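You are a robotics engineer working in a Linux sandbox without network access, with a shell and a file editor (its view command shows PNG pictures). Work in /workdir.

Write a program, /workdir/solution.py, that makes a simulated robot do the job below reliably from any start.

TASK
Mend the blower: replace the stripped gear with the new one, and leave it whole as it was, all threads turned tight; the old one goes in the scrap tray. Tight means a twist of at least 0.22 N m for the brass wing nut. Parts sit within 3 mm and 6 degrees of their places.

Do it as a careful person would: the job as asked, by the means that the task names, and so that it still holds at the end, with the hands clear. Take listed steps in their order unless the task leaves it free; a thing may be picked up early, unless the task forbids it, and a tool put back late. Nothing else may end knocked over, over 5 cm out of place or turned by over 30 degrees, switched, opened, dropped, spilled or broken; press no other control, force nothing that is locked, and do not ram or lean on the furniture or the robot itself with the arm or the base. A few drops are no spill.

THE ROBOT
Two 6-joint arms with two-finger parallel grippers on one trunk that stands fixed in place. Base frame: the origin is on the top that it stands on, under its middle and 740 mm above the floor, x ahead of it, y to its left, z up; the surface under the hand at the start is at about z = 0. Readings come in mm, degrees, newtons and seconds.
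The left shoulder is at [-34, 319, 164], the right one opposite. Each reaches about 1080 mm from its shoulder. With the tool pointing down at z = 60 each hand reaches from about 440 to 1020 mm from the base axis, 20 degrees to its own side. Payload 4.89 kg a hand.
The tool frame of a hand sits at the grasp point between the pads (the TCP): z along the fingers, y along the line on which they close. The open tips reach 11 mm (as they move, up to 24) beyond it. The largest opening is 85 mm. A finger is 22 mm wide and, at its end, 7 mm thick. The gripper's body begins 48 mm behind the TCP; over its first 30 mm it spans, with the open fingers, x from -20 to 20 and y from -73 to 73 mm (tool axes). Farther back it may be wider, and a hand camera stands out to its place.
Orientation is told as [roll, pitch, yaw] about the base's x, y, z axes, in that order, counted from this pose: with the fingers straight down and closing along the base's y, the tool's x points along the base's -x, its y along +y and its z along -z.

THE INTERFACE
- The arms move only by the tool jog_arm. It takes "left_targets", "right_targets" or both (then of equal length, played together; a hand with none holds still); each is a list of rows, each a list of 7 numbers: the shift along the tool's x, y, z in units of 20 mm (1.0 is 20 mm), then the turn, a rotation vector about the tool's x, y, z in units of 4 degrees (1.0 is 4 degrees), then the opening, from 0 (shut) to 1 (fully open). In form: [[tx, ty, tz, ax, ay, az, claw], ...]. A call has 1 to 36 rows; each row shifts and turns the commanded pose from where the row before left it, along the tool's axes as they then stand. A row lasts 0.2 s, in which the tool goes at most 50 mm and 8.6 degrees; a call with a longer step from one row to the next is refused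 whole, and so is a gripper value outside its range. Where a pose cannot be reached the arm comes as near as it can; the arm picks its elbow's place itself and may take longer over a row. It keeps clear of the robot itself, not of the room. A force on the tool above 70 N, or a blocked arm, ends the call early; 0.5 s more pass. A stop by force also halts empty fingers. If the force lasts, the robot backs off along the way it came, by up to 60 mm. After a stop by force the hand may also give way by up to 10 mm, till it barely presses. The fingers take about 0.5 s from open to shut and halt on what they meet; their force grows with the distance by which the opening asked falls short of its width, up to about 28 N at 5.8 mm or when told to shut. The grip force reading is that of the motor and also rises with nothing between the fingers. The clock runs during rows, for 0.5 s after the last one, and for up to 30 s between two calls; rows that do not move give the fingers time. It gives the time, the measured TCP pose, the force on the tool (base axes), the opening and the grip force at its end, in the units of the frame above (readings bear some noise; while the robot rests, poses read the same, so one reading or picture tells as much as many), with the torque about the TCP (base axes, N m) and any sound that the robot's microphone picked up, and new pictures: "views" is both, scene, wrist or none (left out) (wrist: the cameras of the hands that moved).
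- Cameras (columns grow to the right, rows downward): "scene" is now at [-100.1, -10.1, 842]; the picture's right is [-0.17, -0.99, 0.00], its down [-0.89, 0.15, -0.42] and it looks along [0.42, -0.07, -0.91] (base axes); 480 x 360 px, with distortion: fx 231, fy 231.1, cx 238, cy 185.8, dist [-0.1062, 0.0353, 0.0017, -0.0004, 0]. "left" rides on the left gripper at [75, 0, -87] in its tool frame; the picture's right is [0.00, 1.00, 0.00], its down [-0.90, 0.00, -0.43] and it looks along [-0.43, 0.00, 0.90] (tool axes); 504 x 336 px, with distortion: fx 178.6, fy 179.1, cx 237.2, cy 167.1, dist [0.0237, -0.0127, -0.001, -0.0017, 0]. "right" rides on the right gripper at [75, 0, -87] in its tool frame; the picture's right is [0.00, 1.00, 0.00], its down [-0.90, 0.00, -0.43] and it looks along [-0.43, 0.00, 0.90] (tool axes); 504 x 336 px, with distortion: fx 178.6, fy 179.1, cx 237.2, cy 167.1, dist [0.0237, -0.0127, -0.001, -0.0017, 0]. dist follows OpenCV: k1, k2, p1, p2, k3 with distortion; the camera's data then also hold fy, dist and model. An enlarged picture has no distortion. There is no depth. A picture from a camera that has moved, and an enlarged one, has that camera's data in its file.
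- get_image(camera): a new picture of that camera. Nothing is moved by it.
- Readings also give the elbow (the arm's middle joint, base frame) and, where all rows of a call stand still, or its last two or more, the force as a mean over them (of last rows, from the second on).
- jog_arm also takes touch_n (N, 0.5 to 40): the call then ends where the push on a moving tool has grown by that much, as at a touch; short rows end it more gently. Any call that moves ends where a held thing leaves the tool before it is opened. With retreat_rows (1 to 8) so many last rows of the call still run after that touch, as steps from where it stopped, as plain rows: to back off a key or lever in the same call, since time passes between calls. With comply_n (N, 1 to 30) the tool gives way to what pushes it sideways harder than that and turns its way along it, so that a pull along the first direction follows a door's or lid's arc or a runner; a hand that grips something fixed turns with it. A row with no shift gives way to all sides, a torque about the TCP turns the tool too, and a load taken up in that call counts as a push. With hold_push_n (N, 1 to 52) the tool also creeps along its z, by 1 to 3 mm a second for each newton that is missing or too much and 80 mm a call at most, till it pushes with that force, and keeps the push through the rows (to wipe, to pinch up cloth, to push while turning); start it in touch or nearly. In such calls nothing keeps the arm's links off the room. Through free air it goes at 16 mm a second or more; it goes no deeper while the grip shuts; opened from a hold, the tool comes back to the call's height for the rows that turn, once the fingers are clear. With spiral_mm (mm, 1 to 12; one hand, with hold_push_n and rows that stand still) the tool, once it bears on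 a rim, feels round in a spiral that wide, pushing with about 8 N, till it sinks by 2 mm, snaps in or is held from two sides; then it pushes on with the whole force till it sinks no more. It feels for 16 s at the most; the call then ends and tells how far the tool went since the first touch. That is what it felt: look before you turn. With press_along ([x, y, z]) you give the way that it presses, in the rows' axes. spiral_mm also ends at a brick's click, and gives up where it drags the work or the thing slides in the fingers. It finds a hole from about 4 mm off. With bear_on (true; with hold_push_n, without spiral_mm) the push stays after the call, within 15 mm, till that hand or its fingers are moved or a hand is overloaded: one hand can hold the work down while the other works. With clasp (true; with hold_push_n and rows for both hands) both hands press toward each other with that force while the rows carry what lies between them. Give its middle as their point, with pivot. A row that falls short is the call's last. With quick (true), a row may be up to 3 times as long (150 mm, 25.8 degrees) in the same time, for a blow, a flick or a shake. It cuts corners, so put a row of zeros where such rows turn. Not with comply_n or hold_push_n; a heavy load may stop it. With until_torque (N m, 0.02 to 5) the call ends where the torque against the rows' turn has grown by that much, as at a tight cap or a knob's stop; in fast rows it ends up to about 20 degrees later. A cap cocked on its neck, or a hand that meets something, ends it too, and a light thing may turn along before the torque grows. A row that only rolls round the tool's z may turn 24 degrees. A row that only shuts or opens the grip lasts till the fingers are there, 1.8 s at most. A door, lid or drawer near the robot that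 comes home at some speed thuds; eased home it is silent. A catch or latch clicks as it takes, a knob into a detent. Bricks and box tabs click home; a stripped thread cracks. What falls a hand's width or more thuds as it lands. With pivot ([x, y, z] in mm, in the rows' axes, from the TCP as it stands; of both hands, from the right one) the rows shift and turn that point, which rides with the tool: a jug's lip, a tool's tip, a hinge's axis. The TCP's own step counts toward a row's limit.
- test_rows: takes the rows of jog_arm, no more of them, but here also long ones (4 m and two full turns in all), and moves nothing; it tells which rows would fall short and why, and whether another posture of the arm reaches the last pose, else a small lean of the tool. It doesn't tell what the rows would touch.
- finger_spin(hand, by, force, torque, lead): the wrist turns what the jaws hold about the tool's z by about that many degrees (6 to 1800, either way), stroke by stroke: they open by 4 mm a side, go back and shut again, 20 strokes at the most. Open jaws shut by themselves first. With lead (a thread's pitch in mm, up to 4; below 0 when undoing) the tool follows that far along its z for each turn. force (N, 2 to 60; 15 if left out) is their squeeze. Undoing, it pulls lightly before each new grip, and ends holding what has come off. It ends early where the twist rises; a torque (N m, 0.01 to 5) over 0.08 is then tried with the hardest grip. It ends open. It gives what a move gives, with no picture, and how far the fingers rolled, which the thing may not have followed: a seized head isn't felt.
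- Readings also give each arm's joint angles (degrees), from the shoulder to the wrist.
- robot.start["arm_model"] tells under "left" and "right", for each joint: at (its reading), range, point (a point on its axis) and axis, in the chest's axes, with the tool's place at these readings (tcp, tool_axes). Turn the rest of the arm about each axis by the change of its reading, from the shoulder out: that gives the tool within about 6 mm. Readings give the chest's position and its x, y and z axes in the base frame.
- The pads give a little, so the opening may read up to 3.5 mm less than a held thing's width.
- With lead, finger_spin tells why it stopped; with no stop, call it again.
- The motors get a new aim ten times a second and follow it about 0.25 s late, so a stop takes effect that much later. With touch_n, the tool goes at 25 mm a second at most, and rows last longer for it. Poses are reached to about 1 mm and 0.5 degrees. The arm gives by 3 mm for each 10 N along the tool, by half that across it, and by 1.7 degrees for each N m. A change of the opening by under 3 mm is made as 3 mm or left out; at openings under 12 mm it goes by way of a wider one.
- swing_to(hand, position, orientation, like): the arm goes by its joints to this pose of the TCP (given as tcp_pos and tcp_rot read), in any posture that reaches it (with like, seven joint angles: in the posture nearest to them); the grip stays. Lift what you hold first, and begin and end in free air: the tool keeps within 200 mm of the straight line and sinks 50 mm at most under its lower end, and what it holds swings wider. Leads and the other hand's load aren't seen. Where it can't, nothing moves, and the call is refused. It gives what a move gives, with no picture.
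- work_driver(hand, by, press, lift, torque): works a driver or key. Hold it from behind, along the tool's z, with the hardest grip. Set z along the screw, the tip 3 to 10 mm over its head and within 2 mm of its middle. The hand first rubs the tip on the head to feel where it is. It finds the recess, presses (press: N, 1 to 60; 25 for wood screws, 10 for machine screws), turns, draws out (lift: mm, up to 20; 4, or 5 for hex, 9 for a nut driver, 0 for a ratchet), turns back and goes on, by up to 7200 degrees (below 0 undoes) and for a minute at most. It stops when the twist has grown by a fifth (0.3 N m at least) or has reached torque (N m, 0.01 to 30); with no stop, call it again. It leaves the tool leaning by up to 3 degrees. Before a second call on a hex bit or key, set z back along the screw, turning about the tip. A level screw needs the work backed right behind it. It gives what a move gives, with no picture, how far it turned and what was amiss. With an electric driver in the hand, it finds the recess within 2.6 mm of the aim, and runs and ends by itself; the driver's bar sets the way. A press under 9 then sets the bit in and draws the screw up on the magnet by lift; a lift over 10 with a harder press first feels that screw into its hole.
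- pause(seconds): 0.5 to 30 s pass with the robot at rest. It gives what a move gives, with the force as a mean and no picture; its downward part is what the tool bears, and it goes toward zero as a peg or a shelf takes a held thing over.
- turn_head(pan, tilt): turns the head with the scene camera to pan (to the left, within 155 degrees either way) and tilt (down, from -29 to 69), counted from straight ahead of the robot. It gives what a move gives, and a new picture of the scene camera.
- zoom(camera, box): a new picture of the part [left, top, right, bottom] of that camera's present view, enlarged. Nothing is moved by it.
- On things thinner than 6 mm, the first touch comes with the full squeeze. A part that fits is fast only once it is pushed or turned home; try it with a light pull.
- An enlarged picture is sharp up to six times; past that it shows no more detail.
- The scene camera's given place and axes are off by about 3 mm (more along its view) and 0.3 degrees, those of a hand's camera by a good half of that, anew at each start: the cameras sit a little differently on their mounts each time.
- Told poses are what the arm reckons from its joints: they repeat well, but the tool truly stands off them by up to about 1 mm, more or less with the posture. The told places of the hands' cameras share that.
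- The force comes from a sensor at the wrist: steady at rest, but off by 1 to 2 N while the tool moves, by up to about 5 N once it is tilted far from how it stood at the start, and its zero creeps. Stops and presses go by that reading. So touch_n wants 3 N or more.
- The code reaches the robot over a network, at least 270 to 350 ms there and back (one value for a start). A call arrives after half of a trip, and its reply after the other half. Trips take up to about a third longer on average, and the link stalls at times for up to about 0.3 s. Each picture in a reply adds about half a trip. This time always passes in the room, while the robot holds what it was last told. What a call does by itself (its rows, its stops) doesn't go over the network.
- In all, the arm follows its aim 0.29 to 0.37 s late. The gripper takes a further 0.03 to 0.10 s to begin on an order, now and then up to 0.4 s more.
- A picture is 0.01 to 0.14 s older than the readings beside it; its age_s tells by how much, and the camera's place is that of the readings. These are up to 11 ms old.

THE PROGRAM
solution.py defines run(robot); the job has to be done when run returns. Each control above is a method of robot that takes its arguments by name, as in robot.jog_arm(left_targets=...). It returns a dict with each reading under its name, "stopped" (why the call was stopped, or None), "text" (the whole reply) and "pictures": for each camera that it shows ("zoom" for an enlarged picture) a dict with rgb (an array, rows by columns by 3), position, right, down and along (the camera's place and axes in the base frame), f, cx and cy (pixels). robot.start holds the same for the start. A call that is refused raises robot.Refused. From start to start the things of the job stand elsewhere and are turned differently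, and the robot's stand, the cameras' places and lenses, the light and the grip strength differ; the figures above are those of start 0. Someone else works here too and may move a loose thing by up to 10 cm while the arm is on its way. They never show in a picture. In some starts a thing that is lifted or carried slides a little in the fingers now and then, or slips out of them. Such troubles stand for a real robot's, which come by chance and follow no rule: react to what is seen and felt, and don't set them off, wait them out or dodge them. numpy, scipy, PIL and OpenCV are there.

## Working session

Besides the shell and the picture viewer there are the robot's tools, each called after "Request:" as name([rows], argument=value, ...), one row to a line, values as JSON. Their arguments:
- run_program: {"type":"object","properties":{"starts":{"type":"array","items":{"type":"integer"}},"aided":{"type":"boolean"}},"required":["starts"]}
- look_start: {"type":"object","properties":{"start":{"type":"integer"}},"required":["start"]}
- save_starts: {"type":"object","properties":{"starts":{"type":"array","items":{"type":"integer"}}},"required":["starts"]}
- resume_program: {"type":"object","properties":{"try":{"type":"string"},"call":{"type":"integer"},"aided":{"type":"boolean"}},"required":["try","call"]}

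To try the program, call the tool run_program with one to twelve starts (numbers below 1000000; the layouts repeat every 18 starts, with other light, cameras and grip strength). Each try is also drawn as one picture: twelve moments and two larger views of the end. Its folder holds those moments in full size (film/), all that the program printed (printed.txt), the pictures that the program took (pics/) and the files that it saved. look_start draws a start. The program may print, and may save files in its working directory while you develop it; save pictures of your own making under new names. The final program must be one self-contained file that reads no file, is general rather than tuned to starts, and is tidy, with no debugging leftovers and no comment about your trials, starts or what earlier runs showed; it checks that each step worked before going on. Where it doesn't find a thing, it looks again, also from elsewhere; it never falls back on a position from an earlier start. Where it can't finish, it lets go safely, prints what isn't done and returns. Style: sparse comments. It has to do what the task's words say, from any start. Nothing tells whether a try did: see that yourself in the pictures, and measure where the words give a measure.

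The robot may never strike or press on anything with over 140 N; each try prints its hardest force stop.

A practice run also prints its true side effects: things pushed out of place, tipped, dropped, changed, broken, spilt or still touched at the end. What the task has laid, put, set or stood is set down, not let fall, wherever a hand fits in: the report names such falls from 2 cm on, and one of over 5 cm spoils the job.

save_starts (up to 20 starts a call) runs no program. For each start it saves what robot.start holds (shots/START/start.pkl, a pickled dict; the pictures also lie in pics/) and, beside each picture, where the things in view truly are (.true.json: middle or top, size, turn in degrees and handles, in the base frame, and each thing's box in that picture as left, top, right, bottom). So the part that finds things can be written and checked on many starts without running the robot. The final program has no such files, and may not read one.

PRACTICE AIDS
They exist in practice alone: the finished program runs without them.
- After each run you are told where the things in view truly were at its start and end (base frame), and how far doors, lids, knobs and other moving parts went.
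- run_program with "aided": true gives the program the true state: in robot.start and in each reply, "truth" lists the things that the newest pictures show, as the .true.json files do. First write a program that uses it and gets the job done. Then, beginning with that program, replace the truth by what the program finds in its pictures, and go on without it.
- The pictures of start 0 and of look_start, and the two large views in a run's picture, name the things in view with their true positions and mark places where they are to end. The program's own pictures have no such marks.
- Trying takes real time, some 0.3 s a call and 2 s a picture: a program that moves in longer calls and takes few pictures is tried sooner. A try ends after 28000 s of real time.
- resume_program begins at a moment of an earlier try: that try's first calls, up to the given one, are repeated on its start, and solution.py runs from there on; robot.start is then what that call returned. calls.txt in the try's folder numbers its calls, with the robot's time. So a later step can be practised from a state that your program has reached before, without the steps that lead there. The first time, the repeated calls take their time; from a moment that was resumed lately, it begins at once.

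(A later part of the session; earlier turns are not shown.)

```bash
cd /workdir && wc -l src/*.py && ls dev runs | head -100
```

```text
   70 src/a_geometry.py
  103 src/b_shapes.py
  179 src/c_parts.py
   78 src/d_kinematics.py
  177 src/e_vision.py
   77 src/e_wtable.py
  140 src/f_arm.py
  145 src/g_space.py
  252 src/h_bench.py
  410 src/i_job.py
 1631 total
dev:
base.py
build.py
ed.py
fit_gear.py
fit_open.py
fit_top.py
h
harness.py
harvest.py
lay.pkl
lib.py
maps.py
mont.py
shapefit.py
t_busy.py
t_col.py
t_col2.py
t_find.py
t_fing.py
t_gold.py
t_kin.py
t_leaf.py
t_leaf2.py
t_open.py
t_open2.py
t_plan.py
t_survey.py
t_tab.py
teeth.py
tools.py
x_survey.py
x_survey2.py
xopen.pkl
xtop.pkl

runs:
002_start3
003_start8
004_start8
005_start8
006_start8
007_start4
008_start8
011_start54
011_start55
011_start57
011_start60
011_start61
011_start63
011_start64
011_start65
011_start67
011_start70
011_start71
013_start12
013_start8
014_start1
014_start10
014_start106
014_start11
014_start14
014_start17
014_start27
014_start3
014_start33
014_start34
014_start65
014_start7
015_start183
015_start188
015_start189
015_start191
015_start194
015_start195
016_start195
016_start198
016_start199
016_start200
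016_start202
016_start203
016_start204
016_start205
016_start208
016_start211
016_start214
016_start215
```

```bash
cd /workdir && cat src/a_*.py src/b_*.py src/c_*.py src/d_*.py
```

```text
"""Replace the stripped gear of the forge blower and put the blower together again."""
import itertools

import cv2
import numpy as np
from scipy.optimize import minimize
from scipy.spatial.distance import cdist
from scipy.spatial.transform import Rotation

# ---------------------------------------------------------------- frames (mm, degrees)

UP = np.array([0.0, 0.0, 1.0])
FLIP = np.diag([-1.0, 1.0, -1.0, 1.0])


def frame(x=0.0, y=0.0, z=0.0, yaw=0.0, pitch=0.0, roll=0.0):
    angles = np.radians([yaw, pitch, roll])
    (cy, cp, cr), (sy, sp, sr) = np.cos(angles), np.sin(angles)
    return np.array([[cy * cp, cy * sp * sr - sy * cr, cy * sp * cr + sy * sr, x],
                     [sy * cp, sy * sp * sr + cy * cr, sy * sp * cr - cy * sr, y],
                     [-sp, cp * sr, cp * cr, z],
                     [0, 0, 0, 1]])


def inv(T):
    out = np.eye(4)
    out[:3, :3] = T[:3, :3].T
    out[:3, 3] = -T[:3, :3].T @ T[:3, 3]
    return out


def apply(T, points):
    return np.asarray(points, float) @ T[:3, :3].T + T[:3, 3]


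def nudged(T, step):
    """T shifted (mm) and turned (rotation vector, degrees) in its own axes."""
    D = np.eye(4)
    D[:3, :3] = Rotation.from_rotvec(step[3:], degrees=True).as_matrix()
    D[:3, 3] = step[:3]
    return T @ D


def step_between(A, B):
    D = inv(A) @ B
    return np.r_[D[:3, 3], Rotation.from_matrix(D[:3, :3]).as_rotvec(degrees=True)]


def raised(T, dz):
    return frame(z=dz) @ T


def yaw_of(T):
    return float(np.degrees(np.arctan2(T[1, 0], T[0, 0])))


def tilt_of(T):
    return float(np.degrees(np.arccos(np.clip(T[2, 2], -1, 1))))


def wrap(angle, period=360.0):
    return (angle + period / 2) % period - period / 2


def norm(v):
    return float(np.linalg.norm(v))


def unit(v):
    return v / np.maximum(np.linalg.norm(v, axis=-1, keepdims=True), 1e-9)


# ---------------------------------------------------------------- shapes

def ring(r, z, x=0.0, y=0.0, n=24):
    a = np.arange(n) * 2 * np.pi / n
    return np.c_[x + r * np.cos(a), y + r * np.sin(a), np.full(n, float(z))]


def outline(x0, x1, y0, y1, z, r=0.0):
    """A rectangle with rounded corners."""
    points = []
    for k, (x, y) in enumerate([(x1 - r, y1 - r), (x0 + r, y1 - r), (x0 + r, y0 + r), (x1 - r, y0 + r)]):
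        for a in np.radians(90 * k + (np.linspace(0, 90, 5) if r else np.zeros(1))):
            points.append([x + r * np.cos(a), y + r * np.sin(a), z])
    return np.array(points)


class Shape:
    """Convex solids and drawn lines, with the edges that a camera can see of them."""

    def __init__(self):
        self.edges = np.zeros((0, 13))
        self.solids = []
        self.corners = np.zeros((0, 3))

    def _edges(self, a, b, n1, n2, crease):
        rows = np.c_[a, b, np.broadcast_to(n1, a.shape), np.broadcast_to(n2, a.shape), np.broadcast_to(crease, len(a))]
        self.edges = np.vstack([self.edges, rows])

    def solid(self, low, high, foot=True, top=True, sides=True):
        low, high = np.array(low, float), np.array(high, float)
        middle = (low.mean(0) + high.mean(0)) / 2
        low2, high2 = np.roll(low, -1, 0), np.roll(high, -1, 0)
        walls = unit(np.cross(low2 - low + high2 - high, high - low))
        walls *= np.sign(np.sum(walls * (low - middle), 1))[:, None]
        planes = [np.c_[walls, np.sum(walls * low, 1)]]
        for rim, rim2, drawn in ((low, low2, foot), (high, high2, top)):
            cap = unit(np.cross(rim, rim2).sum(0))
            cap *= np.sign(cap @ (rim[0] - middle))
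            planes.append([[*cap, cap @ rim[0]]])
            if drawn is not None:
                self._edges(rim, rim2, walls, cap, drawn)
        if sides:
            before = np.roll(walls, 1, 0)
            self._edges(low, high, walls, before, np.sum(walls * before, 1) < 0.8)
        self.solids.append(np.vstack(planes))
        self.corners = np.vstack([self.corners, low, high])
        return self

    def box(self, x0, x1, y0, y1, z0, z1, r=0.0, **drawn):
        return self.solid(outline(x0, x1, y0, y1, z0, r), outline(x0, x1, y0, y1, z1, r), **drawn)

    def round(self, r0, z0, r1, z1, x=0.0, y=0.0, **drawn):
        return self.solid(ring(r0, z0, x, y), ring(r1, z1, x, y), **drawn)

    def line(self, points, normal=UP, closed=True):
        points = np.array(points, float)
        ends = np.roll(points, -1, 0)
        n = len(points) - (not closed)
        self._edges(points[:n], ends[:n], np.array(normal, float), np.array(normal, float), True)
        self.corners = np.vstack([self.corners, points])
        return self

    def add(self, other, T=np.eye(4), drawn=True):
        R = T[:3, :3]
        if drawn:
            e = other.edges
            self._edges(apply(T, e[:, :3]), apply(T, e[:, 3:6]), e[:, 6:9] @ R.T, e[:, 9:12] @ R.T, e[:, 12])
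        for planes in other.solids:
            normals = planes[:, :3] @ R.T
            self.solids.append(np.c_[normals, planes[:, 3] + normals @ T[:3, 3]])
        self.corners = np.vstack([self.corners, apply(T, other.corners)])
        return self

    def hides(self, points, eye, grown=-0.25):
        hidden = np.zeros(len(points), bool)
        rays = eye - points
        for planes in self.solids:
            depth = planes[:, 3] + grown - points @ planes[:, :3].T
            slope = rays @ planes[:, :3].T
            t = depth / np.where(np.abs(slope) < 1e-9, 1e-9, slope)
            enter = np.where(slope <= -1e-9, t, 0).max(1)
            leave = np.where(slope > -1e-9, t, 1).min(1)
            hidden |= np.maximum(enter, 0) < np.minimum(leave, 1)
        return hidden

    def seen_from(self, eye, count):
        """About so many points on the edges that are in sight, and their directions."""
        e = self.edges
        to_eye = unit(eye - (e[:, :3] + e[:, 3:6]) / 2)
        f1, f2 = np.sum(e[:, 6:9] * to_eye, 1), np.sum(e[:, 9:12] * to_eye, 1)
        keep = (f1 * f2 < 0) | ((e[:, 12] > 0) & (np.maximum(f1, f2) > 0.05))
        a, d = e[keep, :3], e[keep, 3:6] - e[keep, :3]
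        if not keep.any():
            return a, d
        length = np.linalg.norm(np.cross(d, to_eye[keep]), axis=1)
        run = np.r_[0, np.cumsum(length)]
        at = (np.arange(count) + 0.5) / count * run[-1]
        k = np.clip(np.searchsorted(run, at) - 1, 0, len(a) - 1)
        points = a[k] + d[k] * ((at - run[k]) / length[k])[:, None]
        shown = ~self.hides(points, eye)
        return points[shown], unit(d[k])[shown]


# ---------------------------------------------------------------- the things of the job
# The blower's frame stands on the table under the stud, with x toward the crank's shaft.

SHAFT, PINION, NUT_DOWN, GEARING = 57.5, -37.5, 102.0, 28 / 18


def toothed(count, disc, tip, z0, z1, half):
    shape = Shape().round(disc, z0, disc, z1, foot=False, sides=False)
    side = np.array([[disc - 0.3, half], [tip - 2.2, 0.85 * half], [tip, 0.45]])
    plan = np.vstack([side * [1, -1], side[::-1]])
    tooth = Shape().solid(np.c_[plan, np.full(6, z0)], np.c_[plan, np.full(6, z1 - 1.2)], foot=False)
    for k in range(count):
        shape.add(tooth, frame(yaw=360 / count * k))
    return shape


def gear_shape():
    return toothed(18, 19.65, 24.73, 1, 12, 1.7).round(12.03, 12, 12.03, 25).line(ring(5.1, 25))


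def cover_shape():
    shape = Shape().box(-66, 106, -48, 48, 0, 4, 9, foot=False).box(-16.9, 72.6, -12.9, 12.9, 4, 20, 6.7)
    return shape.line(ring(4.6, 20)).line(ring(7.5, 20, SHAFT))


def nut_shape():
    x, z = np.array([[7, 2.5], [17.2, 6.2], [19.95, 12.7], [19.95, 21.2], [13.9, 21.2], [7, 13.6]]).T
    wing = Shape().solid(np.c_[x, np.full(6, -2.3), z], np.c_[x, np.full(6, 2.3), z])
    return Shape().round(9.7, 0, 7.57, 12.4).line(ring(4.2, 12.4)).add(wing).add(wing, frame(yaw=180))


def crank_shape():
    shape = Shape().box(-9.9, 9.9, -9.9, 9.9, 0, 17.65, 3.9).line(outline(-5.1, 5.1, -5.1, 5.1, 17.65))
    shape.box(9, 91.3, -6.8, 6.8, 8.85, 13.1)
    return shape.round(9.7, 13.1, 11.3, 53, 83.4, top=False).round(11.3, 53, 8.1, 62, 83.4, foot=None)


def walls(x0, x1, y0, y1, z0, z1, thick):
    shape = Shape().box(x0, x0 + thick, y0 + 4, y1 - 4, z0, z1).box(x1 - thick, x1, y0 + 4, y1 - 4, z0, z1)
    return shape.box(x0 + 4, x1 - 4, y0, y0 + thick, z0, z1).box(x0 + 4, x1 - 4, y1 - thick, y1, z0, z1)


def tray_shape():
    shape = Shape().add(walls(-63.5, 63.5, -48.5, 48.5, 0, 22.5, 3).box(-62, 62, -47, 47, 0, 3), drawn=False)
    return shape.line(outline(-65, 65, -50, 50, 23.2, 8)).line(outline(-64, 64, -49, 49, 1, 8))


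def leaflet_shape():
    face = np.array([[0, -210, 1], [0, 210, 1], [134, 210, 265], [134, -210, 265]])
    return Shape().line(face, normal=(-0.89, 0, 0.45))


def housing_shape(covered):
    shape = Shape().box(SHAFT - 4.46, SHAFT + 4.46, -4.46, 4.46, 124.6, 139.5, foot=None, top=False)
    shape.line(outline(SHAFT - 3.15, SHAFT + 3.15, -3.15, 3.15, 140.7)).round(6.9, 75, 6.9, 124.6, SHAFT, foot=None)
    shape.round(4, 53, 4, 114.5, foot=None, top=False).line(ring(3.15, 116))
    if not covered:
        shape.add(walls(-65, 105, -47, 47, 52, 80, 3), drawn=False)
        shape.line(outline(-66.3, 106, -47.6, 47.6, 81.5, 9)).line(outline(-61.5, 101.5, -43.1, 43.1, 81.5, 5))
        shape.round(12.2, 66, 12.2, 75.2, SHAFT).line(ring(32.15, 66, SHAFT, n=36))
        shape.round(9.05, 66, 9.05, 79, PINION).line(ring(4.4, 79, PINION)).line(ring(12.15, 66, PINION))
    return shape


def fan_shape():
    mouth = ring(23, 0)[:, [2, 0, 1]] + [-143, 64.4, 23.3]
    shape = Shape().round(71, 0, 71, 45, -33.6, -3.3, foot=False, top=False, sides=False)
    return shape.solid(mouth, mouth + [103, 0, 0], top=None)


def fingertip(gap):
    """How far the tips reach beyond the TCP."""
    return 11 + 57.15 * (np.sqrt(1 - ((gap / 2 - 5.2) / 57.15) ** 2) - 0.757)


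def gripper_shape(gap):
    """What the gripper hides from its camera, in the tool's frame."""
    tip = fingertip(gap)
    finger = Shape().box(-11, 11, gap / 2, gap / 2 + 7, tip - 38, tip)
    finger.solid(outline(-8, 8, gap / 2 + 5, gap / 2 + 14, tip - 15), outline(-14, 14, gap / 2 + 2, gap / 2 + 24, tip - 44))
    finger.solid(outline(-14, 14, gap / 2 + 2, gap / 2 + 30, tip - 42), outline(-20, 20, 5, 73, -70))
    return Shape().box(-38, 38, -42, 42, -140, -62).add(finger).add(finger, frame(yaw=180))


class Thing:
    """Something that stands on the table; boxes (x0, x1, y0, y1, z0, z1) enclose it."""

    def __init__(self, name, shape, boxes, colour=None, period=360):
        self.name, self.shape, self.colour, self.period = name, shape, colour, period
        self.boxes = np.array(boxes, float)
        self.corners = np.array([c for box in self.boxes for c in itertools.product(box[:2], box[2:4], box[4:])])
        self.middle = (self.corners.min(0) + self.corners.max(0)) / 2
        self.radius = np.linalg.norm((self.corners - self.middle)[:, :2], axis=1).max()
        self.rest = np.eye(4)
        self.pose = None

    def distances(self, balls):
        local = apply(inv(self.pose), balls[:, :3])[:, None]
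        outside = np.maximum(self.boxes[:, 0::2] - local, local - self.boxes[:, 1::2])
        return np.linalg.norm(np.maximum(outside, 0), axis=2).min(1) - balls[:, 3]

    def alike(self, pose):
        return [pose @ frame(yaw=yaw) for yaw in range(0, 360, self.period)]


class Part(Thing):
    """A part of the blower: where it is set on, how far it slides on, and where it is gripped."""

    def __init__(self, *thing, seat, draw, grip, width, opening, turns, balls, clarity, rest=np.eye(4)):
        super().__init__(*thing)
        self.seat, self.draw, self.clarity, self.rest = seat, draw, clarity, rest
        self.grip, self.width, self.opening, self.turns, self.balls = grip, width, opening, turns, balls

    def grasp(self, turn, lean=0.0):
        """The tool's pose in the part's frame."""
        tips = raised(frame(*self.grip, yaw=turn, pitch=lean), 11 * abs(np.sin(np.radians(lean))))
        return tips @ FLIP @ frame(z=-fingertip(self.width))


class Blower(Thing):
    """The housing, with the parts that are on it now and their poses in its frame."""

    def __init__(self, parts):
        super().__init__('blower', None, [[-105, 38, -75, 90, 0, 46], [-143, -40, 41, 88, 0, 47], [-4, 4, -4, 4, 0, 116],
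                                          [-66, 106, -48, 48, 0, 83], [50, 65, -7, 7, 0, 141]], 'green')
        self.parts, self.rough = parts, None
        self.update()

    def update(self):
        covered = any(part.name == 'cover' for part in self.parts)
        self.shape, self.rough = housing_shape(covered), fan_shape().add(housing_shape(covered))
        for part, local in self.parts.items():
            if not (covered and 'gear' in part.name):
                # The crank may stand turned, so it doesn't serve to measure the housing.
                self.shape.add(part.shape, local, drawn=part.name != 'crank')
                self.rough.add(part.shape, local)
            if self.pose is not None:
                part.pose = self.pose @ local
        if covered:
            self.rough.add(Shape().box(-64, 104, -46, 46, 46, 82, 8), drawn=False)


def chain(a, b, radius, n):
    """Balls (x, y, z, r) in a row, standing for something long."""
    return np.c_[np.linspace(a, b, n), np.full(n, float(radius))]


def make_leaflet():
    return Thing('leaflet', leaflet_shape(), [[z / 2, 195, -210, 210, 0, z + 22] for z in range(0, 265, 22)])


def make_tray():
    sides = [[-65, -61, -50, 50, 0, 24], [61, 65, -50, 50, 0, 24], [-65, 65, -50, -46, 0, 24], [-65, 65, 46, 50, 0, 24]]
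    return Thing('scrap tray', tray_shape(), [[-65, 65, -50, 50, 0, 3], *sides], 'red', 180)


def make_gear(name, clarity):
    return Part(name, gear_shape(), [[-23, 23, -23, 23, 0, 25]], 'gold', 20, seat=frame(z=54), draw=62, grip=(0, 0, 14),
                width=24, opening=42, turns=range(0, 360, 20), balls=np.c_[ring(14, 12, n=6), np.full(6, 12)], clarity=clarity)


def make_cover():
    return Part('cover', cover_shape(), [[-66, 106, -48, 48, 0, 4], [-17, 73, -13, 13, 4, 20]], 'green', 360,
                seat=frame(z=82), draw=59, grip=(24, 0, 6.5), width=26, opening=47, turns=(0, 180),
                balls=np.vstack([chain([-52, y, 8], [92, y, 8], 18, 6) for y in (-32, 32)]), clarity=0.65)


def make_nut():
    return Part('wing nut', nut_shape(), [[-21, 21, -9, 9, 0, 21]], 'gold', 180, seat=frame(z=110), draw=6,
                grip=(0, 0, 4.5), width=41.6, opening=52, turns=(90, 270), balls=chain([-12, 0, 11], [12, 0, 11], 11, 2), clarity=0.65)


def make_crank():
    return Part('crank', crank_shape(), [[-10, 92, -10, 10, 0, 18], [72, 95, -12, 12, 0, 62]], None, 360,
                seat=frame(SHAFT, 0, 124.7), draw=16, grip=(0, 0, 2.5), width=19.9, opening=44, turns=(0, 180),
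                balls=np.vstack([chain([0, 0, 11], [84, 0, 11], 12, 6), chain([84, 0, 30], [84, 0, 52], 13, 2)]),
                clarity=0.65, rest=frame(z=0.8, pitch=5.3))


# ---------------------------------------------------------------- the arms' geometry

UPPER, FORE, WRIST, ASIDE, TOOL = 425.0, 392.0, 100.0, 134.0, 242.1
JOINTS = np.array([[-165, 165], [-90, 107], [20, 155], [-60, 265], [-172, 172]])
MAST = np.vstack([chain([0, 0, 0], [0, 0, 170], 48, 4), chain([-25, 0, 200], [-190, 0, 850], 35, 12),
                  chain([-110, -30, 850], [-110, 30, 850], 60, 2)])
HAND = np.vstack([chain([0, -42, -64], [0, 42, -64], 30, 3), chain([0, 0, -100], [0, 0, -262], 45, 5),
                  [[78, 0, -98, 30]]])
NO_LOAD = np.zeros((0, 4))


def finger_balls(gap):
    return np.array([[x, side * (gap / 2 + y), z, r] for side in (-1, 1)
                     for x, y, z, r in ((-6, 3.5, 17, 6), (6, 3.5, 17, 6), (0, 4, 0, 12), (0, 10, -25, 16))])


class Linkage:
    """One arm in its elbow-up posture. The left arm is the mirror image of the right."""

    def __init__(self, base):
        self.base = np.array(base, float)
        self.side = -np.sign(base[1])
        self.mirror = np.diag([1.0, self.side, 1.0, 1.0])
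        self.foot = chain([*base[:2], 20], self.base, 72, 4)

    def local(self, T):
        return self.mirror @ frame(*-self.base) @ T @ self.mirror

    def polar(self, T):
        """Swing of the arm, the wrist's distance and height, the tool's lean (2) and its roll."""
        L = self.local(T)
        centre = L[:3, 3] - TOOL * L[:3, 2]
        radius = max(np.hypot(*centre[:2]), ASIDE + 1e-3)
        swing = wrap(np.degrees(np.arctan2(centre[1], centre[0]) - np.arcsin(ASIDE / radius)))
        R = (frame(yaw=-swing) @ L @ FLIP)[:3, :3]
        sideways, forward, turn = Rotation.from_matrix(R).as_euler('XYZ', degrees=True)[[0, 1, 2]]
        return np.array([swing, np.sqrt(radius ** 2 - ASIDE ** 2), centre[2], sideways, forward, -turn])

    def pose(self, polar):
        swing, out, height, sideways, forward, roll = polar
        lean = frame(roll=sideways) @ frame(pitch=forward) @ frame(yaw=-roll)
        L = frame(yaw=swing) @ frame(out, ASIDE, height) @ lean @ FLIP @ frame(z=TOOL)
        return frame(*self.base) @ self.mirror @ L @ self.mirror

    def links(self, polar):
        """Balls round the links from the shoulder to the wrist, or None out of reach."""
        swing, out, height, sideways, forward, roll = polar
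        down = -(frame(roll=sideways) @ frame(pitch=forward))[:3, 2]
        ahead = unit(np.cross(down, [0, 1, 0]))
        centre = np.array([out, ASIDE, height])
        wrist = centre - WRIST * ahead
        span = np.hypot(wrist[0], wrist[2])
        bend = (span ** 2 - UPPER ** 2 - FORE ** 2) / (2 * UPPER * FORE)
        if abs(bend) >= 1:
            return None
        bend = np.arccos(bend)
        rise = np.arctan2(wrist[0], wrist[2]) - np.arctan2(FORE * np.sin(bend), UPPER + FORE * np.cos(bend))
        angles = np.r_[swing, np.degrees([rise, bend, rise + bend + np.arctan2(ahead[2], ahead[0])]), roll]
        if np.any(angles < JOINTS[:, 0]) or np.any(angles > JOINTS[:, 1]):
            return None
        elbow, y = UPPER * np.array([np.sin(rise), 0, np.cos(rise)]), np.array([0, 1.0, 0])
        wrist = wrist * [1, 0, 1]
        balls = np.vstack([chain(60 * y, 152 * y, 62, 3), chain(138 * y, elbow + 138 * y, 54, 8)[1:],
                           chain(elbow + 150 * y, elbow, 60, 3), chain(elbow, wrist, 42, 9)[1:],
                           chain(wrist + 45 * y, wrist + ASIDE * y, 44, 2),
                           chain(wrist + ASIDE * y - 18 * ahead, centre, 44, 3)])
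        balls[:, :3] = apply(frame(*self.base) @ self.mirror @ frame(yaw=swing), balls[:, :3])
        return balls


def carried(T, balls):
    return np.c_[apply(T, balls[:, :3]), balls[:, 3]]


def room_between(a, b):
    return float((cdist(a[:, :3], b[:, :3]) - a[:, None, 3] - b[None, :, 3]).min())
```

```bash
cd /workdir && cat src/e_*.py src/f_*.py
```

```text
# ---------------------------------------------------------------- finding shapes in pictures

class Picture:
    """A picture with its camera. mount is the camera's correction, shared by all its pictures."""

    def __init__(self, data, mount=np.zeros(6), screen=None):
        self.rgb, self.mount, self.screen = data['rgb'], mount, screen
        self.told = frame(*data['position'])
        self.told[:3, :3] = Rotation.from_matrix(np.c_[data['right'], data['down'], data['along']]).as_matrix()
        self.focal = np.array([data['f'], data.get('fy', data['f'])])
        self.centre = np.array([data['cx'], data['cy']])
        self.lens = data.get('dist', [0] * 5)
        self.size = np.array(self.rgb.shape[1::-1])
        log = np.log(self.rgb.astype(np.float32) + 15)
        layers = [log.mean(2), 1.5 * (log[..., 0] - log[..., 1]), 1.2 * (log[..., 2] - log[..., 1])]
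        self.layers = cv2.GaussianBlur(np.dstack(layers), (0, 0), 0.9)

    @property
    def eye(self):
        return nudged(self.told, self.mount)

    def pixels(self, points, eye=None):
        local = apply(inv(self.eye if eye is None else eye), points)
        x, y = (np.clip(local[..., k] / np.maximum(local[..., 2], 1.0), -2.0, 2.0) for k in (0, 1))
        k1, k2, p1, p2 = self.lens[:4]
        r2 = x * x + y * y
        radial = 1 + k1 * r2 + k2 * r2 * r2
        bent = np.stack([x * radial + 2 * p1 * x * y + p2 * (r2 + 2 * x * x),
                         y * radial + p1 * (r2 + 2 * y * y) + 2 * p2 * x * y], -1)
        return bent * self.focal + self.centre

    def shows(self, pixels, border=4):
        return np.all((pixels > border) & (pixels < self.size - 1 - border), axis=-1)

    def scale(self, point):
        """Pixels to a millimetre there."""
        return self.focal[0] / max(apply(inv(self.eye), point)[2], 1.0)

    def trace(self, shape, pose, count, screened=True):
        """Points (in the shape's frame) on the edges in sight, with their pixels and the edges' normals."""
        eye = self.eye[:3, 3]
        points, along = shape.seen_from(apply(inv(pose), eye), count)
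        pixels = self.pixels(apply(pose, points))
        tangent = unit(self.pixels(apply(pose, points + 0.1 * along)) - pixels)
        keep = np.ones(len(points), bool)
        if screened:
            keep = self.shows(pixels)
            if self.screen is not None:
                keep &= ~self.screen.hides(apply(pose, points), eye, grown=1.2)
        return points[keep], pixels[keep], tangent[keep] @ [[0, -1], [1, 0]]

    def crossings(self, pixels, normals, reach):
        """Where edges lie along the normals, and how plain they are (0 to 1)."""
        steps = np.arange(-reach - 2, reach + 3)
        line = pixels[:, None] + normals[:, None] * steps[None, :, None]
        profile = 0
        for aside in (-2, 0, 2):
            at = (line + aside * (normals @ [[0, 1], [-1, 0]])[:, None]).astype(np.float32)
            profile = profile + cv2.remap(self.layers, at, None, cv2.INTER_LINEAR, borderMode=cv2.BORDER_REPLICATE)
        slope = np.linalg.norm(profile[:, 2:] - profile[:, :-2], axis=2) / 6
        a, b, c = slope[:, :-2], slope[:, 1:-1], slope[:, 2:]
        peak = (b > a) & (b >= c)
        return steps[2:-2] + peak * 0.5 * (a - c) / np.minimum(a - 2 * b + c, -1e-9), peak * plainness(b)

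    def edge_maps(self, spread):
        """For each of eight directions, how much nearer an edge is than in the surroundings."""
        dx, dy = (cv2.Sobel(self.layers, cv2.CV_32F, *order, ksize=3) / 8 for order in ((1, 0), (0, 1)))
        xx, yy, xy = (dx * dx).sum(2), (dy * dy).sum(2), (dx * dy).sum(2)
        angle, slope = 0.5 * np.arctan2(2 * xy, xx - yy), np.sqrt(xx + yy)
        u, v = np.meshgrid(*(np.arange(n, dtype=np.float32) for n in self.size))
        edge = plainness(slope)
        for side in (-1, 1):
            edge *= slope >= cv2.remap(slope, u + side * np.cos(angle), v + side * np.sin(angle), cv2.INTER_LINEAR)
        maps = []
        for k in range(8):
            one = (edge * np.cos(angle - k * np.pi / 8) ** 12).astype(np.float32)
            near = np.minimum(cv2.GaussianBlur(one, (0, 0), spread) * 2.5 * spread, 1)
            maps.append(near - 0.7 * cv2.GaussianBlur(near, (0, 0), 3 * spread + 4))
        return np.array(maps)


def plainness(slope):
    return slope ** 2 / (slope ** 2 + 0.015 ** 2) * np.minimum(1, (slope / 0.06) ** 0.3)


def evidence(picture, shape, pose):
    """The share of the shape's edges that the picture shows at this pose, beyond what chance gives."""
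    _, pixels, normals = picture.trace(shape, pose, 400)
    if len(pixels) < 40:
        return 0.0
    slack = max(1.0, 0.3 * picture.scale(apply(pose, shape.corners.mean(0))))
    offsets, weights = picture.crossings(pixels, normals, int(9 * slack))
    hits = [(weights * np.exp(-0.5 * (offsets / slack - k) ** 2)).max(1).mean() for k in (0, -7, -4, 4, 7)]
    return float(hits[0] - np.mean(hits[1:]))


def fit(views, pose, doubt, start=2.0, about=np.eye(4), mount_doubt=None):
    """Lay the shapes' edges onto those in the pictures; views are pairs of a picture and a shape.

    doubt: how far (3 mm, 3 degrees) the pose may be off, along the axes of about (in the shape's frame).
    start: how far (mm) the edges may be off at first. With mount_doubt the camera's mount is found too.
    """
    spread = np.r_[doubt, mount_doubt if mount_doubt is not None else []]
    mount, first = views[0][0].mount, views[0][0].mount.copy()
    prior, x = np.diag(1 / spread ** 2), np.zeros(len(spread))

    def placed(values):
        return nudged(pose @ about, values[:6]) @ inv(about)

    def project(picture, points, values):
        eye = nudged(picture.told, first + values[6:]) if mount_doubt is not None else None
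        return picture.pixels(apply(placed(values), points), eye)

    scale = np.mean([p.scale(apply(pose, s.corners.mean(0))) for p, s in views])
    last = max(1.1, 0.22 * scale)
    for slack in np.r_[np.geomspace(np.clip(start * scale, 2 * last, 14), last, 7), last]:
        slopes, offsets, weights = [], [], []
        for picture, shape in views:
            points, pixels, normals = picture.trace(shape, placed(x), 450)
            if len(points) < 10:
                continue
            moved = [project(picture, points, x + 0.01 * e) - pixels for e in np.eye(len(x))]
            slopes.append(np.sum(np.array(moved) * normals, 2).T / 0.01)
            offset, weight = picture.crossings(pixels, normals, int(3 * slack) + 1)
            offsets.append(offset)
            weights.append(weight)
        if not slopes:
            break
        J, offsets, weights = np.vstack(slopes), np.vstack(offsets), np.vstack(weights)
        step = np.zeros(len(x))
        for _ in range(6):
            share = weights * np.exp(-0.5 * ((offsets - (J @ step)[:, None]) / slack) ** 2)
            total = share.sum(1)
            aim = (share * offsets).sum(1) / np.maximum(total, 1e-9)
            JW = J.T * (total / (total + 0.15) * np.minimum(share.max(1) + 0.2, 1)) / (4 * slack ** 2)
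            step = np.linalg.solve(JW @ J + prior, JW @ aim - prior @ x)
        x = x + step
        if mount_doubt is not None:
            mount[:] = first + x[6:]
    return placed(x)


ON_TABLE = np.array([8, 8, 0.3, 0.1, 0.1, 10])


def grid(centre, reach, step):
    axis = np.arange(-int(reach / step), int(reach / step) + 1) * step
    spots = np.stack(np.meshgrid(axis, axis), -1).reshape(-1, 2)
    return spots[np.linalg.norm(spots, axis=1) <= reach + 1e-6] + np.asarray(centre)[:2]


def search(picture, shape, spots, step, yaws, rest=np.eye(4), tries=4):
    """The pose on the table that the picture bears out best, and its evidence."""
    middle = np.r_[spots.mean(0), shape.corners[:, 2].mean()]
    maps = picture.edge_maps(max(1.2, 0.6 * step * picture.scale(middle)))
    shifts = np.c_[spots, np.zeros(len(spots))]
    patch = np.unique(np.round((spots - middle[:2]) / 90), axis=0, return_inverse=True)[1].ravel()
    scores = np.zeros((len(yaws), len(spots)))
    for (i, yaw), k in itertools.product(enumerate(yaws), range(patch.max() + 1)):
        centre = shifts[patch == k].mean(0)
        pose = frame(*centre, yaw) @ rest
        points, _, normals = picture.trace(shape, pose, 160, screened=False)
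        pixels = picture.pixels(apply(pose, points) - centre + shifts[patch == k][:, None])
        inside = picture.shows(pixels, 1)
        u, v = (np.round(pixels).astype(int) * inside[..., None]).transpose(2, 0, 1)
        turn = np.round(np.arctan2(normals[:, 1], normals[:, 0]) / np.pi * 8).astype(int) % 8
        scores[i, patch == k] = (maps[turn, v, u] * inside).sum(1) / max(len(points), 1)
    found = []
    for _ in range(tries):
        i, k = np.unravel_index(scores.argmax(), scores.shape)
        pose = fit([(picture, shape)], frame(*spots[k], 0, yaws[i]) @ rest, ON_TABLE, 0.7 * step, about=inv(rest))
        found.append((evidence(picture, shape, pose), pose))
        alike = np.abs(wrap(np.asarray(yaws) - yaws[i])) < 15
        scores[np.ix_(alike, np.linalg.norm(spots - spots[k], axis=1) < 2.5 * step)] = -1
    return max(found, key=lambda f: f[0])[::-1]


# ---------------------------------------------------------------- the table

CELL = 4.0
CELLS = np.stack(np.meshgrid(np.arange(-260, 900, CELL), np.arange(-860, 860, CELL), indexing='ij'), -1)
MIDDLE = (np.abs(CELLS[..., 0] - 250) < 180) & (np.abs(CELLS[..., 1]) < 480)


def disc(radius):
    return cv2.getStructuringElement(cv2.MORPH_ELLIPSE, (2 * int(radius / CELL) + 1,) * 2)


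def cell_of(points):
    index = np.round((np.asarray(points)[..., :2] - CELLS[0, 0]) / CELL).astype(int)
    return tuple(np.moveaxis(np.clip(index, 0, np.array(CELLS.shape[:2]) - 1), -1, 0))


def tints(picture, z):
    """The picture laid over the table's cells, as masks for the colours that matter."""
    pixels = picture.pixels(np.dstack([CELLS, np.full(CELLS.shape[:2], z)]))
    rgb = cv2.remap(cv2.GaussianBlur(picture.rgb.astype(np.float32), (0, 0), 0.7), pixels.astype(np.float32), None,
                    cv2.INTER_LINEAR)
    seen = picture.shows(pixels, 1)
    red, green, blue = np.log(cv2.GaussianBlur(rgb, (0, 0), 0.8) + 3).transpose(2, 0, 1)
    # Sun and shade change the warmth of a colour, but hardly its leaning to green.
    warmth, greenness = red - blue, green - 0.52 * red - 0.48 * blue
    usual = seen & MIDDLE if np.sum(seen & MIDDLE) > 500 else seen
    shade = np.percentile(warmth[usual], 25)
    greenness -= np.median(greenness[usual])
    warmer, bluer = (layer - cv2.GaussianBlur(layer, (0, 0), 10) for layer in (warmth, blue))
    glare = (rgb.max(2) > 240) & (green - blue > 0.02)
    return {'seen': seen,
            'table': seen & ((cv2.GaussianBlur(greenness, (0, 0), 1.3) > -0.02) & (warmth > -0.2) | glare),
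            'green': seen & (greenness > 0.012) & (red - green < shade / 2 - 0.11) & (warmth > -0.22),
            'red': seen & (greenness < -0.18) & (warmth > 0.2),
            'gold': seen & (greenness > -0.07) & (warmth > shade + 0.1) & (warmer > 0.12) & (bluer < -0.08)}


def patches(mask, least):
    """The cells of each patch with at least that area (mm2), the largest first."""
    count, labels, stats, _ = cv2.connectedComponentsWithStats(cv2.morphologyEx(np.uint8(mask), cv2.MORPH_CLOSE, disc(8)))
    areas = stats[:, cv2.CC_STAT_AREA] * CELL ** 2
    return [labels == k for k in sorted(range(1, count), key=lambda k: -areas[k]) if areas[k] >= least]


class Table:
    """How far inside the table's edges each cell lies, and how far from anything that isn't bare table."""

    def __init__(self, picture, balls):
        masks = tints(picture, 0)
        top = patches(cv2.morphologyEx(np.uint8(masks['table'] | masks['red']), cv2.MORPH_OPEN, disc(26)), 0)[0]
        for hole in patches(~top, 0):
            top |= hole & (hole.sum() * CELL ** 2 < 30000)
        eye, hidden = picture.eye[:3, 3], np.uint8(~masks['seen'])
        for *centre, radius in balls[balls[:, 2] < 450]:
            grown = eye[2] / (eye[2] - centre[2])
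            cv2.circle(hidden, [int(k) for k in cell_of(eye + (centre - eye) * grown)[::-1]],
                       int(radius * grown / CELL), 1, -1)
        votes = np.where(top, 1, np.where(hidden, -0.02, -0.3))[::3, ::3]
        middle, size, turn = cv2.minAreaRect(np.float32(CELLS[top]))
        box = np.r_[middle, np.divide(size, 2), 10 * turn]
        for soft in (60, 15):
            box = minimize(lambda b: -np.sum(votes * np.tanh(self.depth(CELLS[::3, ::3], b) / soft)), box).x
        self.box = box  #dbg
        self.within = self.depth(CELLS, box)
        self.bare = np.minimum(self.within, cv2.distanceTransform(np.uint8(top), cv2.DIST_L2, 5) * CELL)

    @staticmethod
    def depth(cells, box):
        """How far inside the box (middle, half sizes, turn in tenths of a degree) the cells lie."""
        return np.min(box[2:4] - np.abs((cells - box[:2]) @ frame(yaw=box[4] / 10)[:2, :2]), axis=-1)

    def room(self, balls):
        """Beyond the table's edges, things may stand as high as the leaflet."""
        aside = self.within[cell_of(balls)] - balls[:, 3] + 20
        return float(np.maximum(aside, balls[:, 2] - balls[:, 3] - 275).min())


# ---------------------------------------------------------------- talking to the robot

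class Stuck(Exception):
    """A step can't be done as planned."""


class Link:
    """Makes the robot's calls and keeps the newest readings."""

    def __init__(self, robot):
        self.robot, self.readings = robot, robot.start

    def __call__(self, control, **arguments):
        try:
            reply = getattr(self.robot, control)(**arguments)
        except self.robot.Refused as refusal:
            raise Stuck(f'{control} was refused: {refusal}')
        if 'left_tcp_pos' in reply:
            self.readings = reply
        return reply

    def zoom(self, camera, whole, points, margin, screen=None):
        """An enlarged picture of the points, given the camera's whole view."""
        pixels = whole.pixels(points)
        pad = margin * whole.scale(np.mean(points, axis=0))
        low, high = np.clip(pixels.min(0) - pad, 0, whole.size), np.clip(pixels.max(0) + pad, 0, whole.size)
        size = whole.size * np.clip(np.max((high - low) / whole.size), 1 / 6, 0.8)
        corner = np.clip((low + high - size) / 2, 0, whole.size - size)
        reply = self('zoom', camera=camera, box=[int(v) for v in (*corner, *(corner + size))])
        return Picture(reply['pictures']['zoom'], whole.mount, screen)


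class Arm(Linkage):
    PARK = np.array([45.0, 100, 763, 0, 0, 0])

    def __init__(self, name, link):
        start = link.readings
        super().__init__(np.add(start['arm_model'][name]['point'][0], start['chest position']))
        self.name, self.link = name, link
        self.opening = 85.0
        self.held, self.hold, self.idle_twist = None, None, 0.0
        self.camera = Picture(start['pictures'][name], np.zeros(6))
        self.bracket = inv(self.at) @ self.camera.told
        self.calibrated = False

    def reading(self, what):
        return np.array(self.link.readings[f'{self.name}_{what}'], float)

    @property
    def at(self):
        return frame(*self.reading('tcp_pos'), *self.reading('tcp_rot')[::-1]) @ FLIP

    @property
    def gap(self):
        return float(self.reading('finger_gap'))

    @property
    def load(self):
        return carried(self.hold, self.held.balls) if self.held else NO_LOAD

    def fold(self):
        """Draw the hand up over the shoulder, which stays as it is."""
        swing = float(self.reading('joint angles')[0])
        T = self.pose([swing, *self.PARK[1:]]) @ FLIP
        self.link('swing_to', hand=self.name, position=T[:3, 3].tolist(), orientation=[0, 0, yaw_of(T)],
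                  like=[swing, -20, 0, 42, 22, 90, 0])

    def row(self, step=np.zeros(6)):
        return [*(float(v) for v in np.asarray(step) / [20, 20, 20, 4, 4, 4]), self.opening / 85]

    def steps(self, way, pace, turn=8.0):
        """Poses along a way (of polar places), at most pace mm and turn degrees apart."""
        poses = [self.pose(way[0])]
        for a, b in zip(way, way[1:]):
            probe = [self.pose(a + (b - a) * t) for t in np.linspace(0, 1, 9)]
            moves = np.array([step_between(p, q) for p, q in zip(probe, probe[1:])])
            longest = np.linalg.norm(moves.reshape(-1, 2, 3), axis=2).max(0) * 8
            count = int(np.ceil(max(longest[0] / pace, longest[1] / turn) - 1e-3))
            poses += [self.pose(a + (b - a) * (k + 1) / count) for k in range(count)]
        return poses

    def rows(self, way, pace, turn=8.0):
        poses = self.steps(way, pace, turn)
        return [self.row(step_between(a, b)) for a, b in zip(poses, poses[1:])] or [self.row()]

    def jog(self, rows, **options):
        """Run the rows; tells why they stopped early, if they did."""
        stopped = None
        while rows and not stopped:
            stopped = self.link('jog_arm', **{f'{self.name}_targets': rows[:36]}, **options)['stopped']
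            rows = rows[36:]
        if self.held and self.opening == 0 and self.gap < 3:
            raise Stuck(f'the {self.held.name} has slipped out')
        return stopped

    def can(self, way):
        for pace in (60, 120, 240):
            rows = self.rows(way, pace, pace / 4)
            if len(rows) <= 36:
                return 'fall short' not in self.link('test_rows', **{f'{self.name}_targets': rows})['text']
        return False

    def follow(self, way, pace, turn=8.0):
        stopped = self.jog(self.rows(way, pace, turn) + [self.row()])
        if stopped or norm(step_between(self.at, self.pose(way[-1]))[:3]) > 5:
            raise Stuck(f'the {self.name} hand did not arrive: {stopped or "it fell short"}')

    def move(self, goal, pace=15.0):
        self.follow([self.polar(self.at), self.polar(goal)], pace, 6.0)

    def settle(self, goal):
        for _ in range(2):
            off = step_between(self.at, goal)
            if max(norm(off[:3]), norm(off[3:])) > 0.75:
                self.move(goal, pace=5)

    def creep(self, dz, touch, gently=12.0):
        """Go up or down by dz, the last stretch gently; tells whether the hand met something on the way."""
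        up = self.at[2, :3] * np.sign(dz)
        rows, slow = [], min(abs(dz), gently)
        for length, pace in ((abs(dz) - slow, 5), (slow, 2)):
            count = int(np.ceil(length / pace))
            rows += [self.row(np.r_[up * length / count, 0, 0, 0]) for _ in range(count)]
        return bool(self.jog(rows + [self.row()], touch_n=touch))

    def grip(self, opening):
        self.opening = opening
        self.jog([self.row()])

    def rest(self):
        """The force on the tool, standing still."""
        self.jog([self.row()] * 2)
        return self.reading('ft_force')

    def look(self, points, margin, screen):
        self.camera.told = self.at @ self.bracket
        screen.add(gripper_shape(self.gap), self.at, drawn=False)
        return self.link.zoom(self.name, self.camera, points, margin, screen)
```

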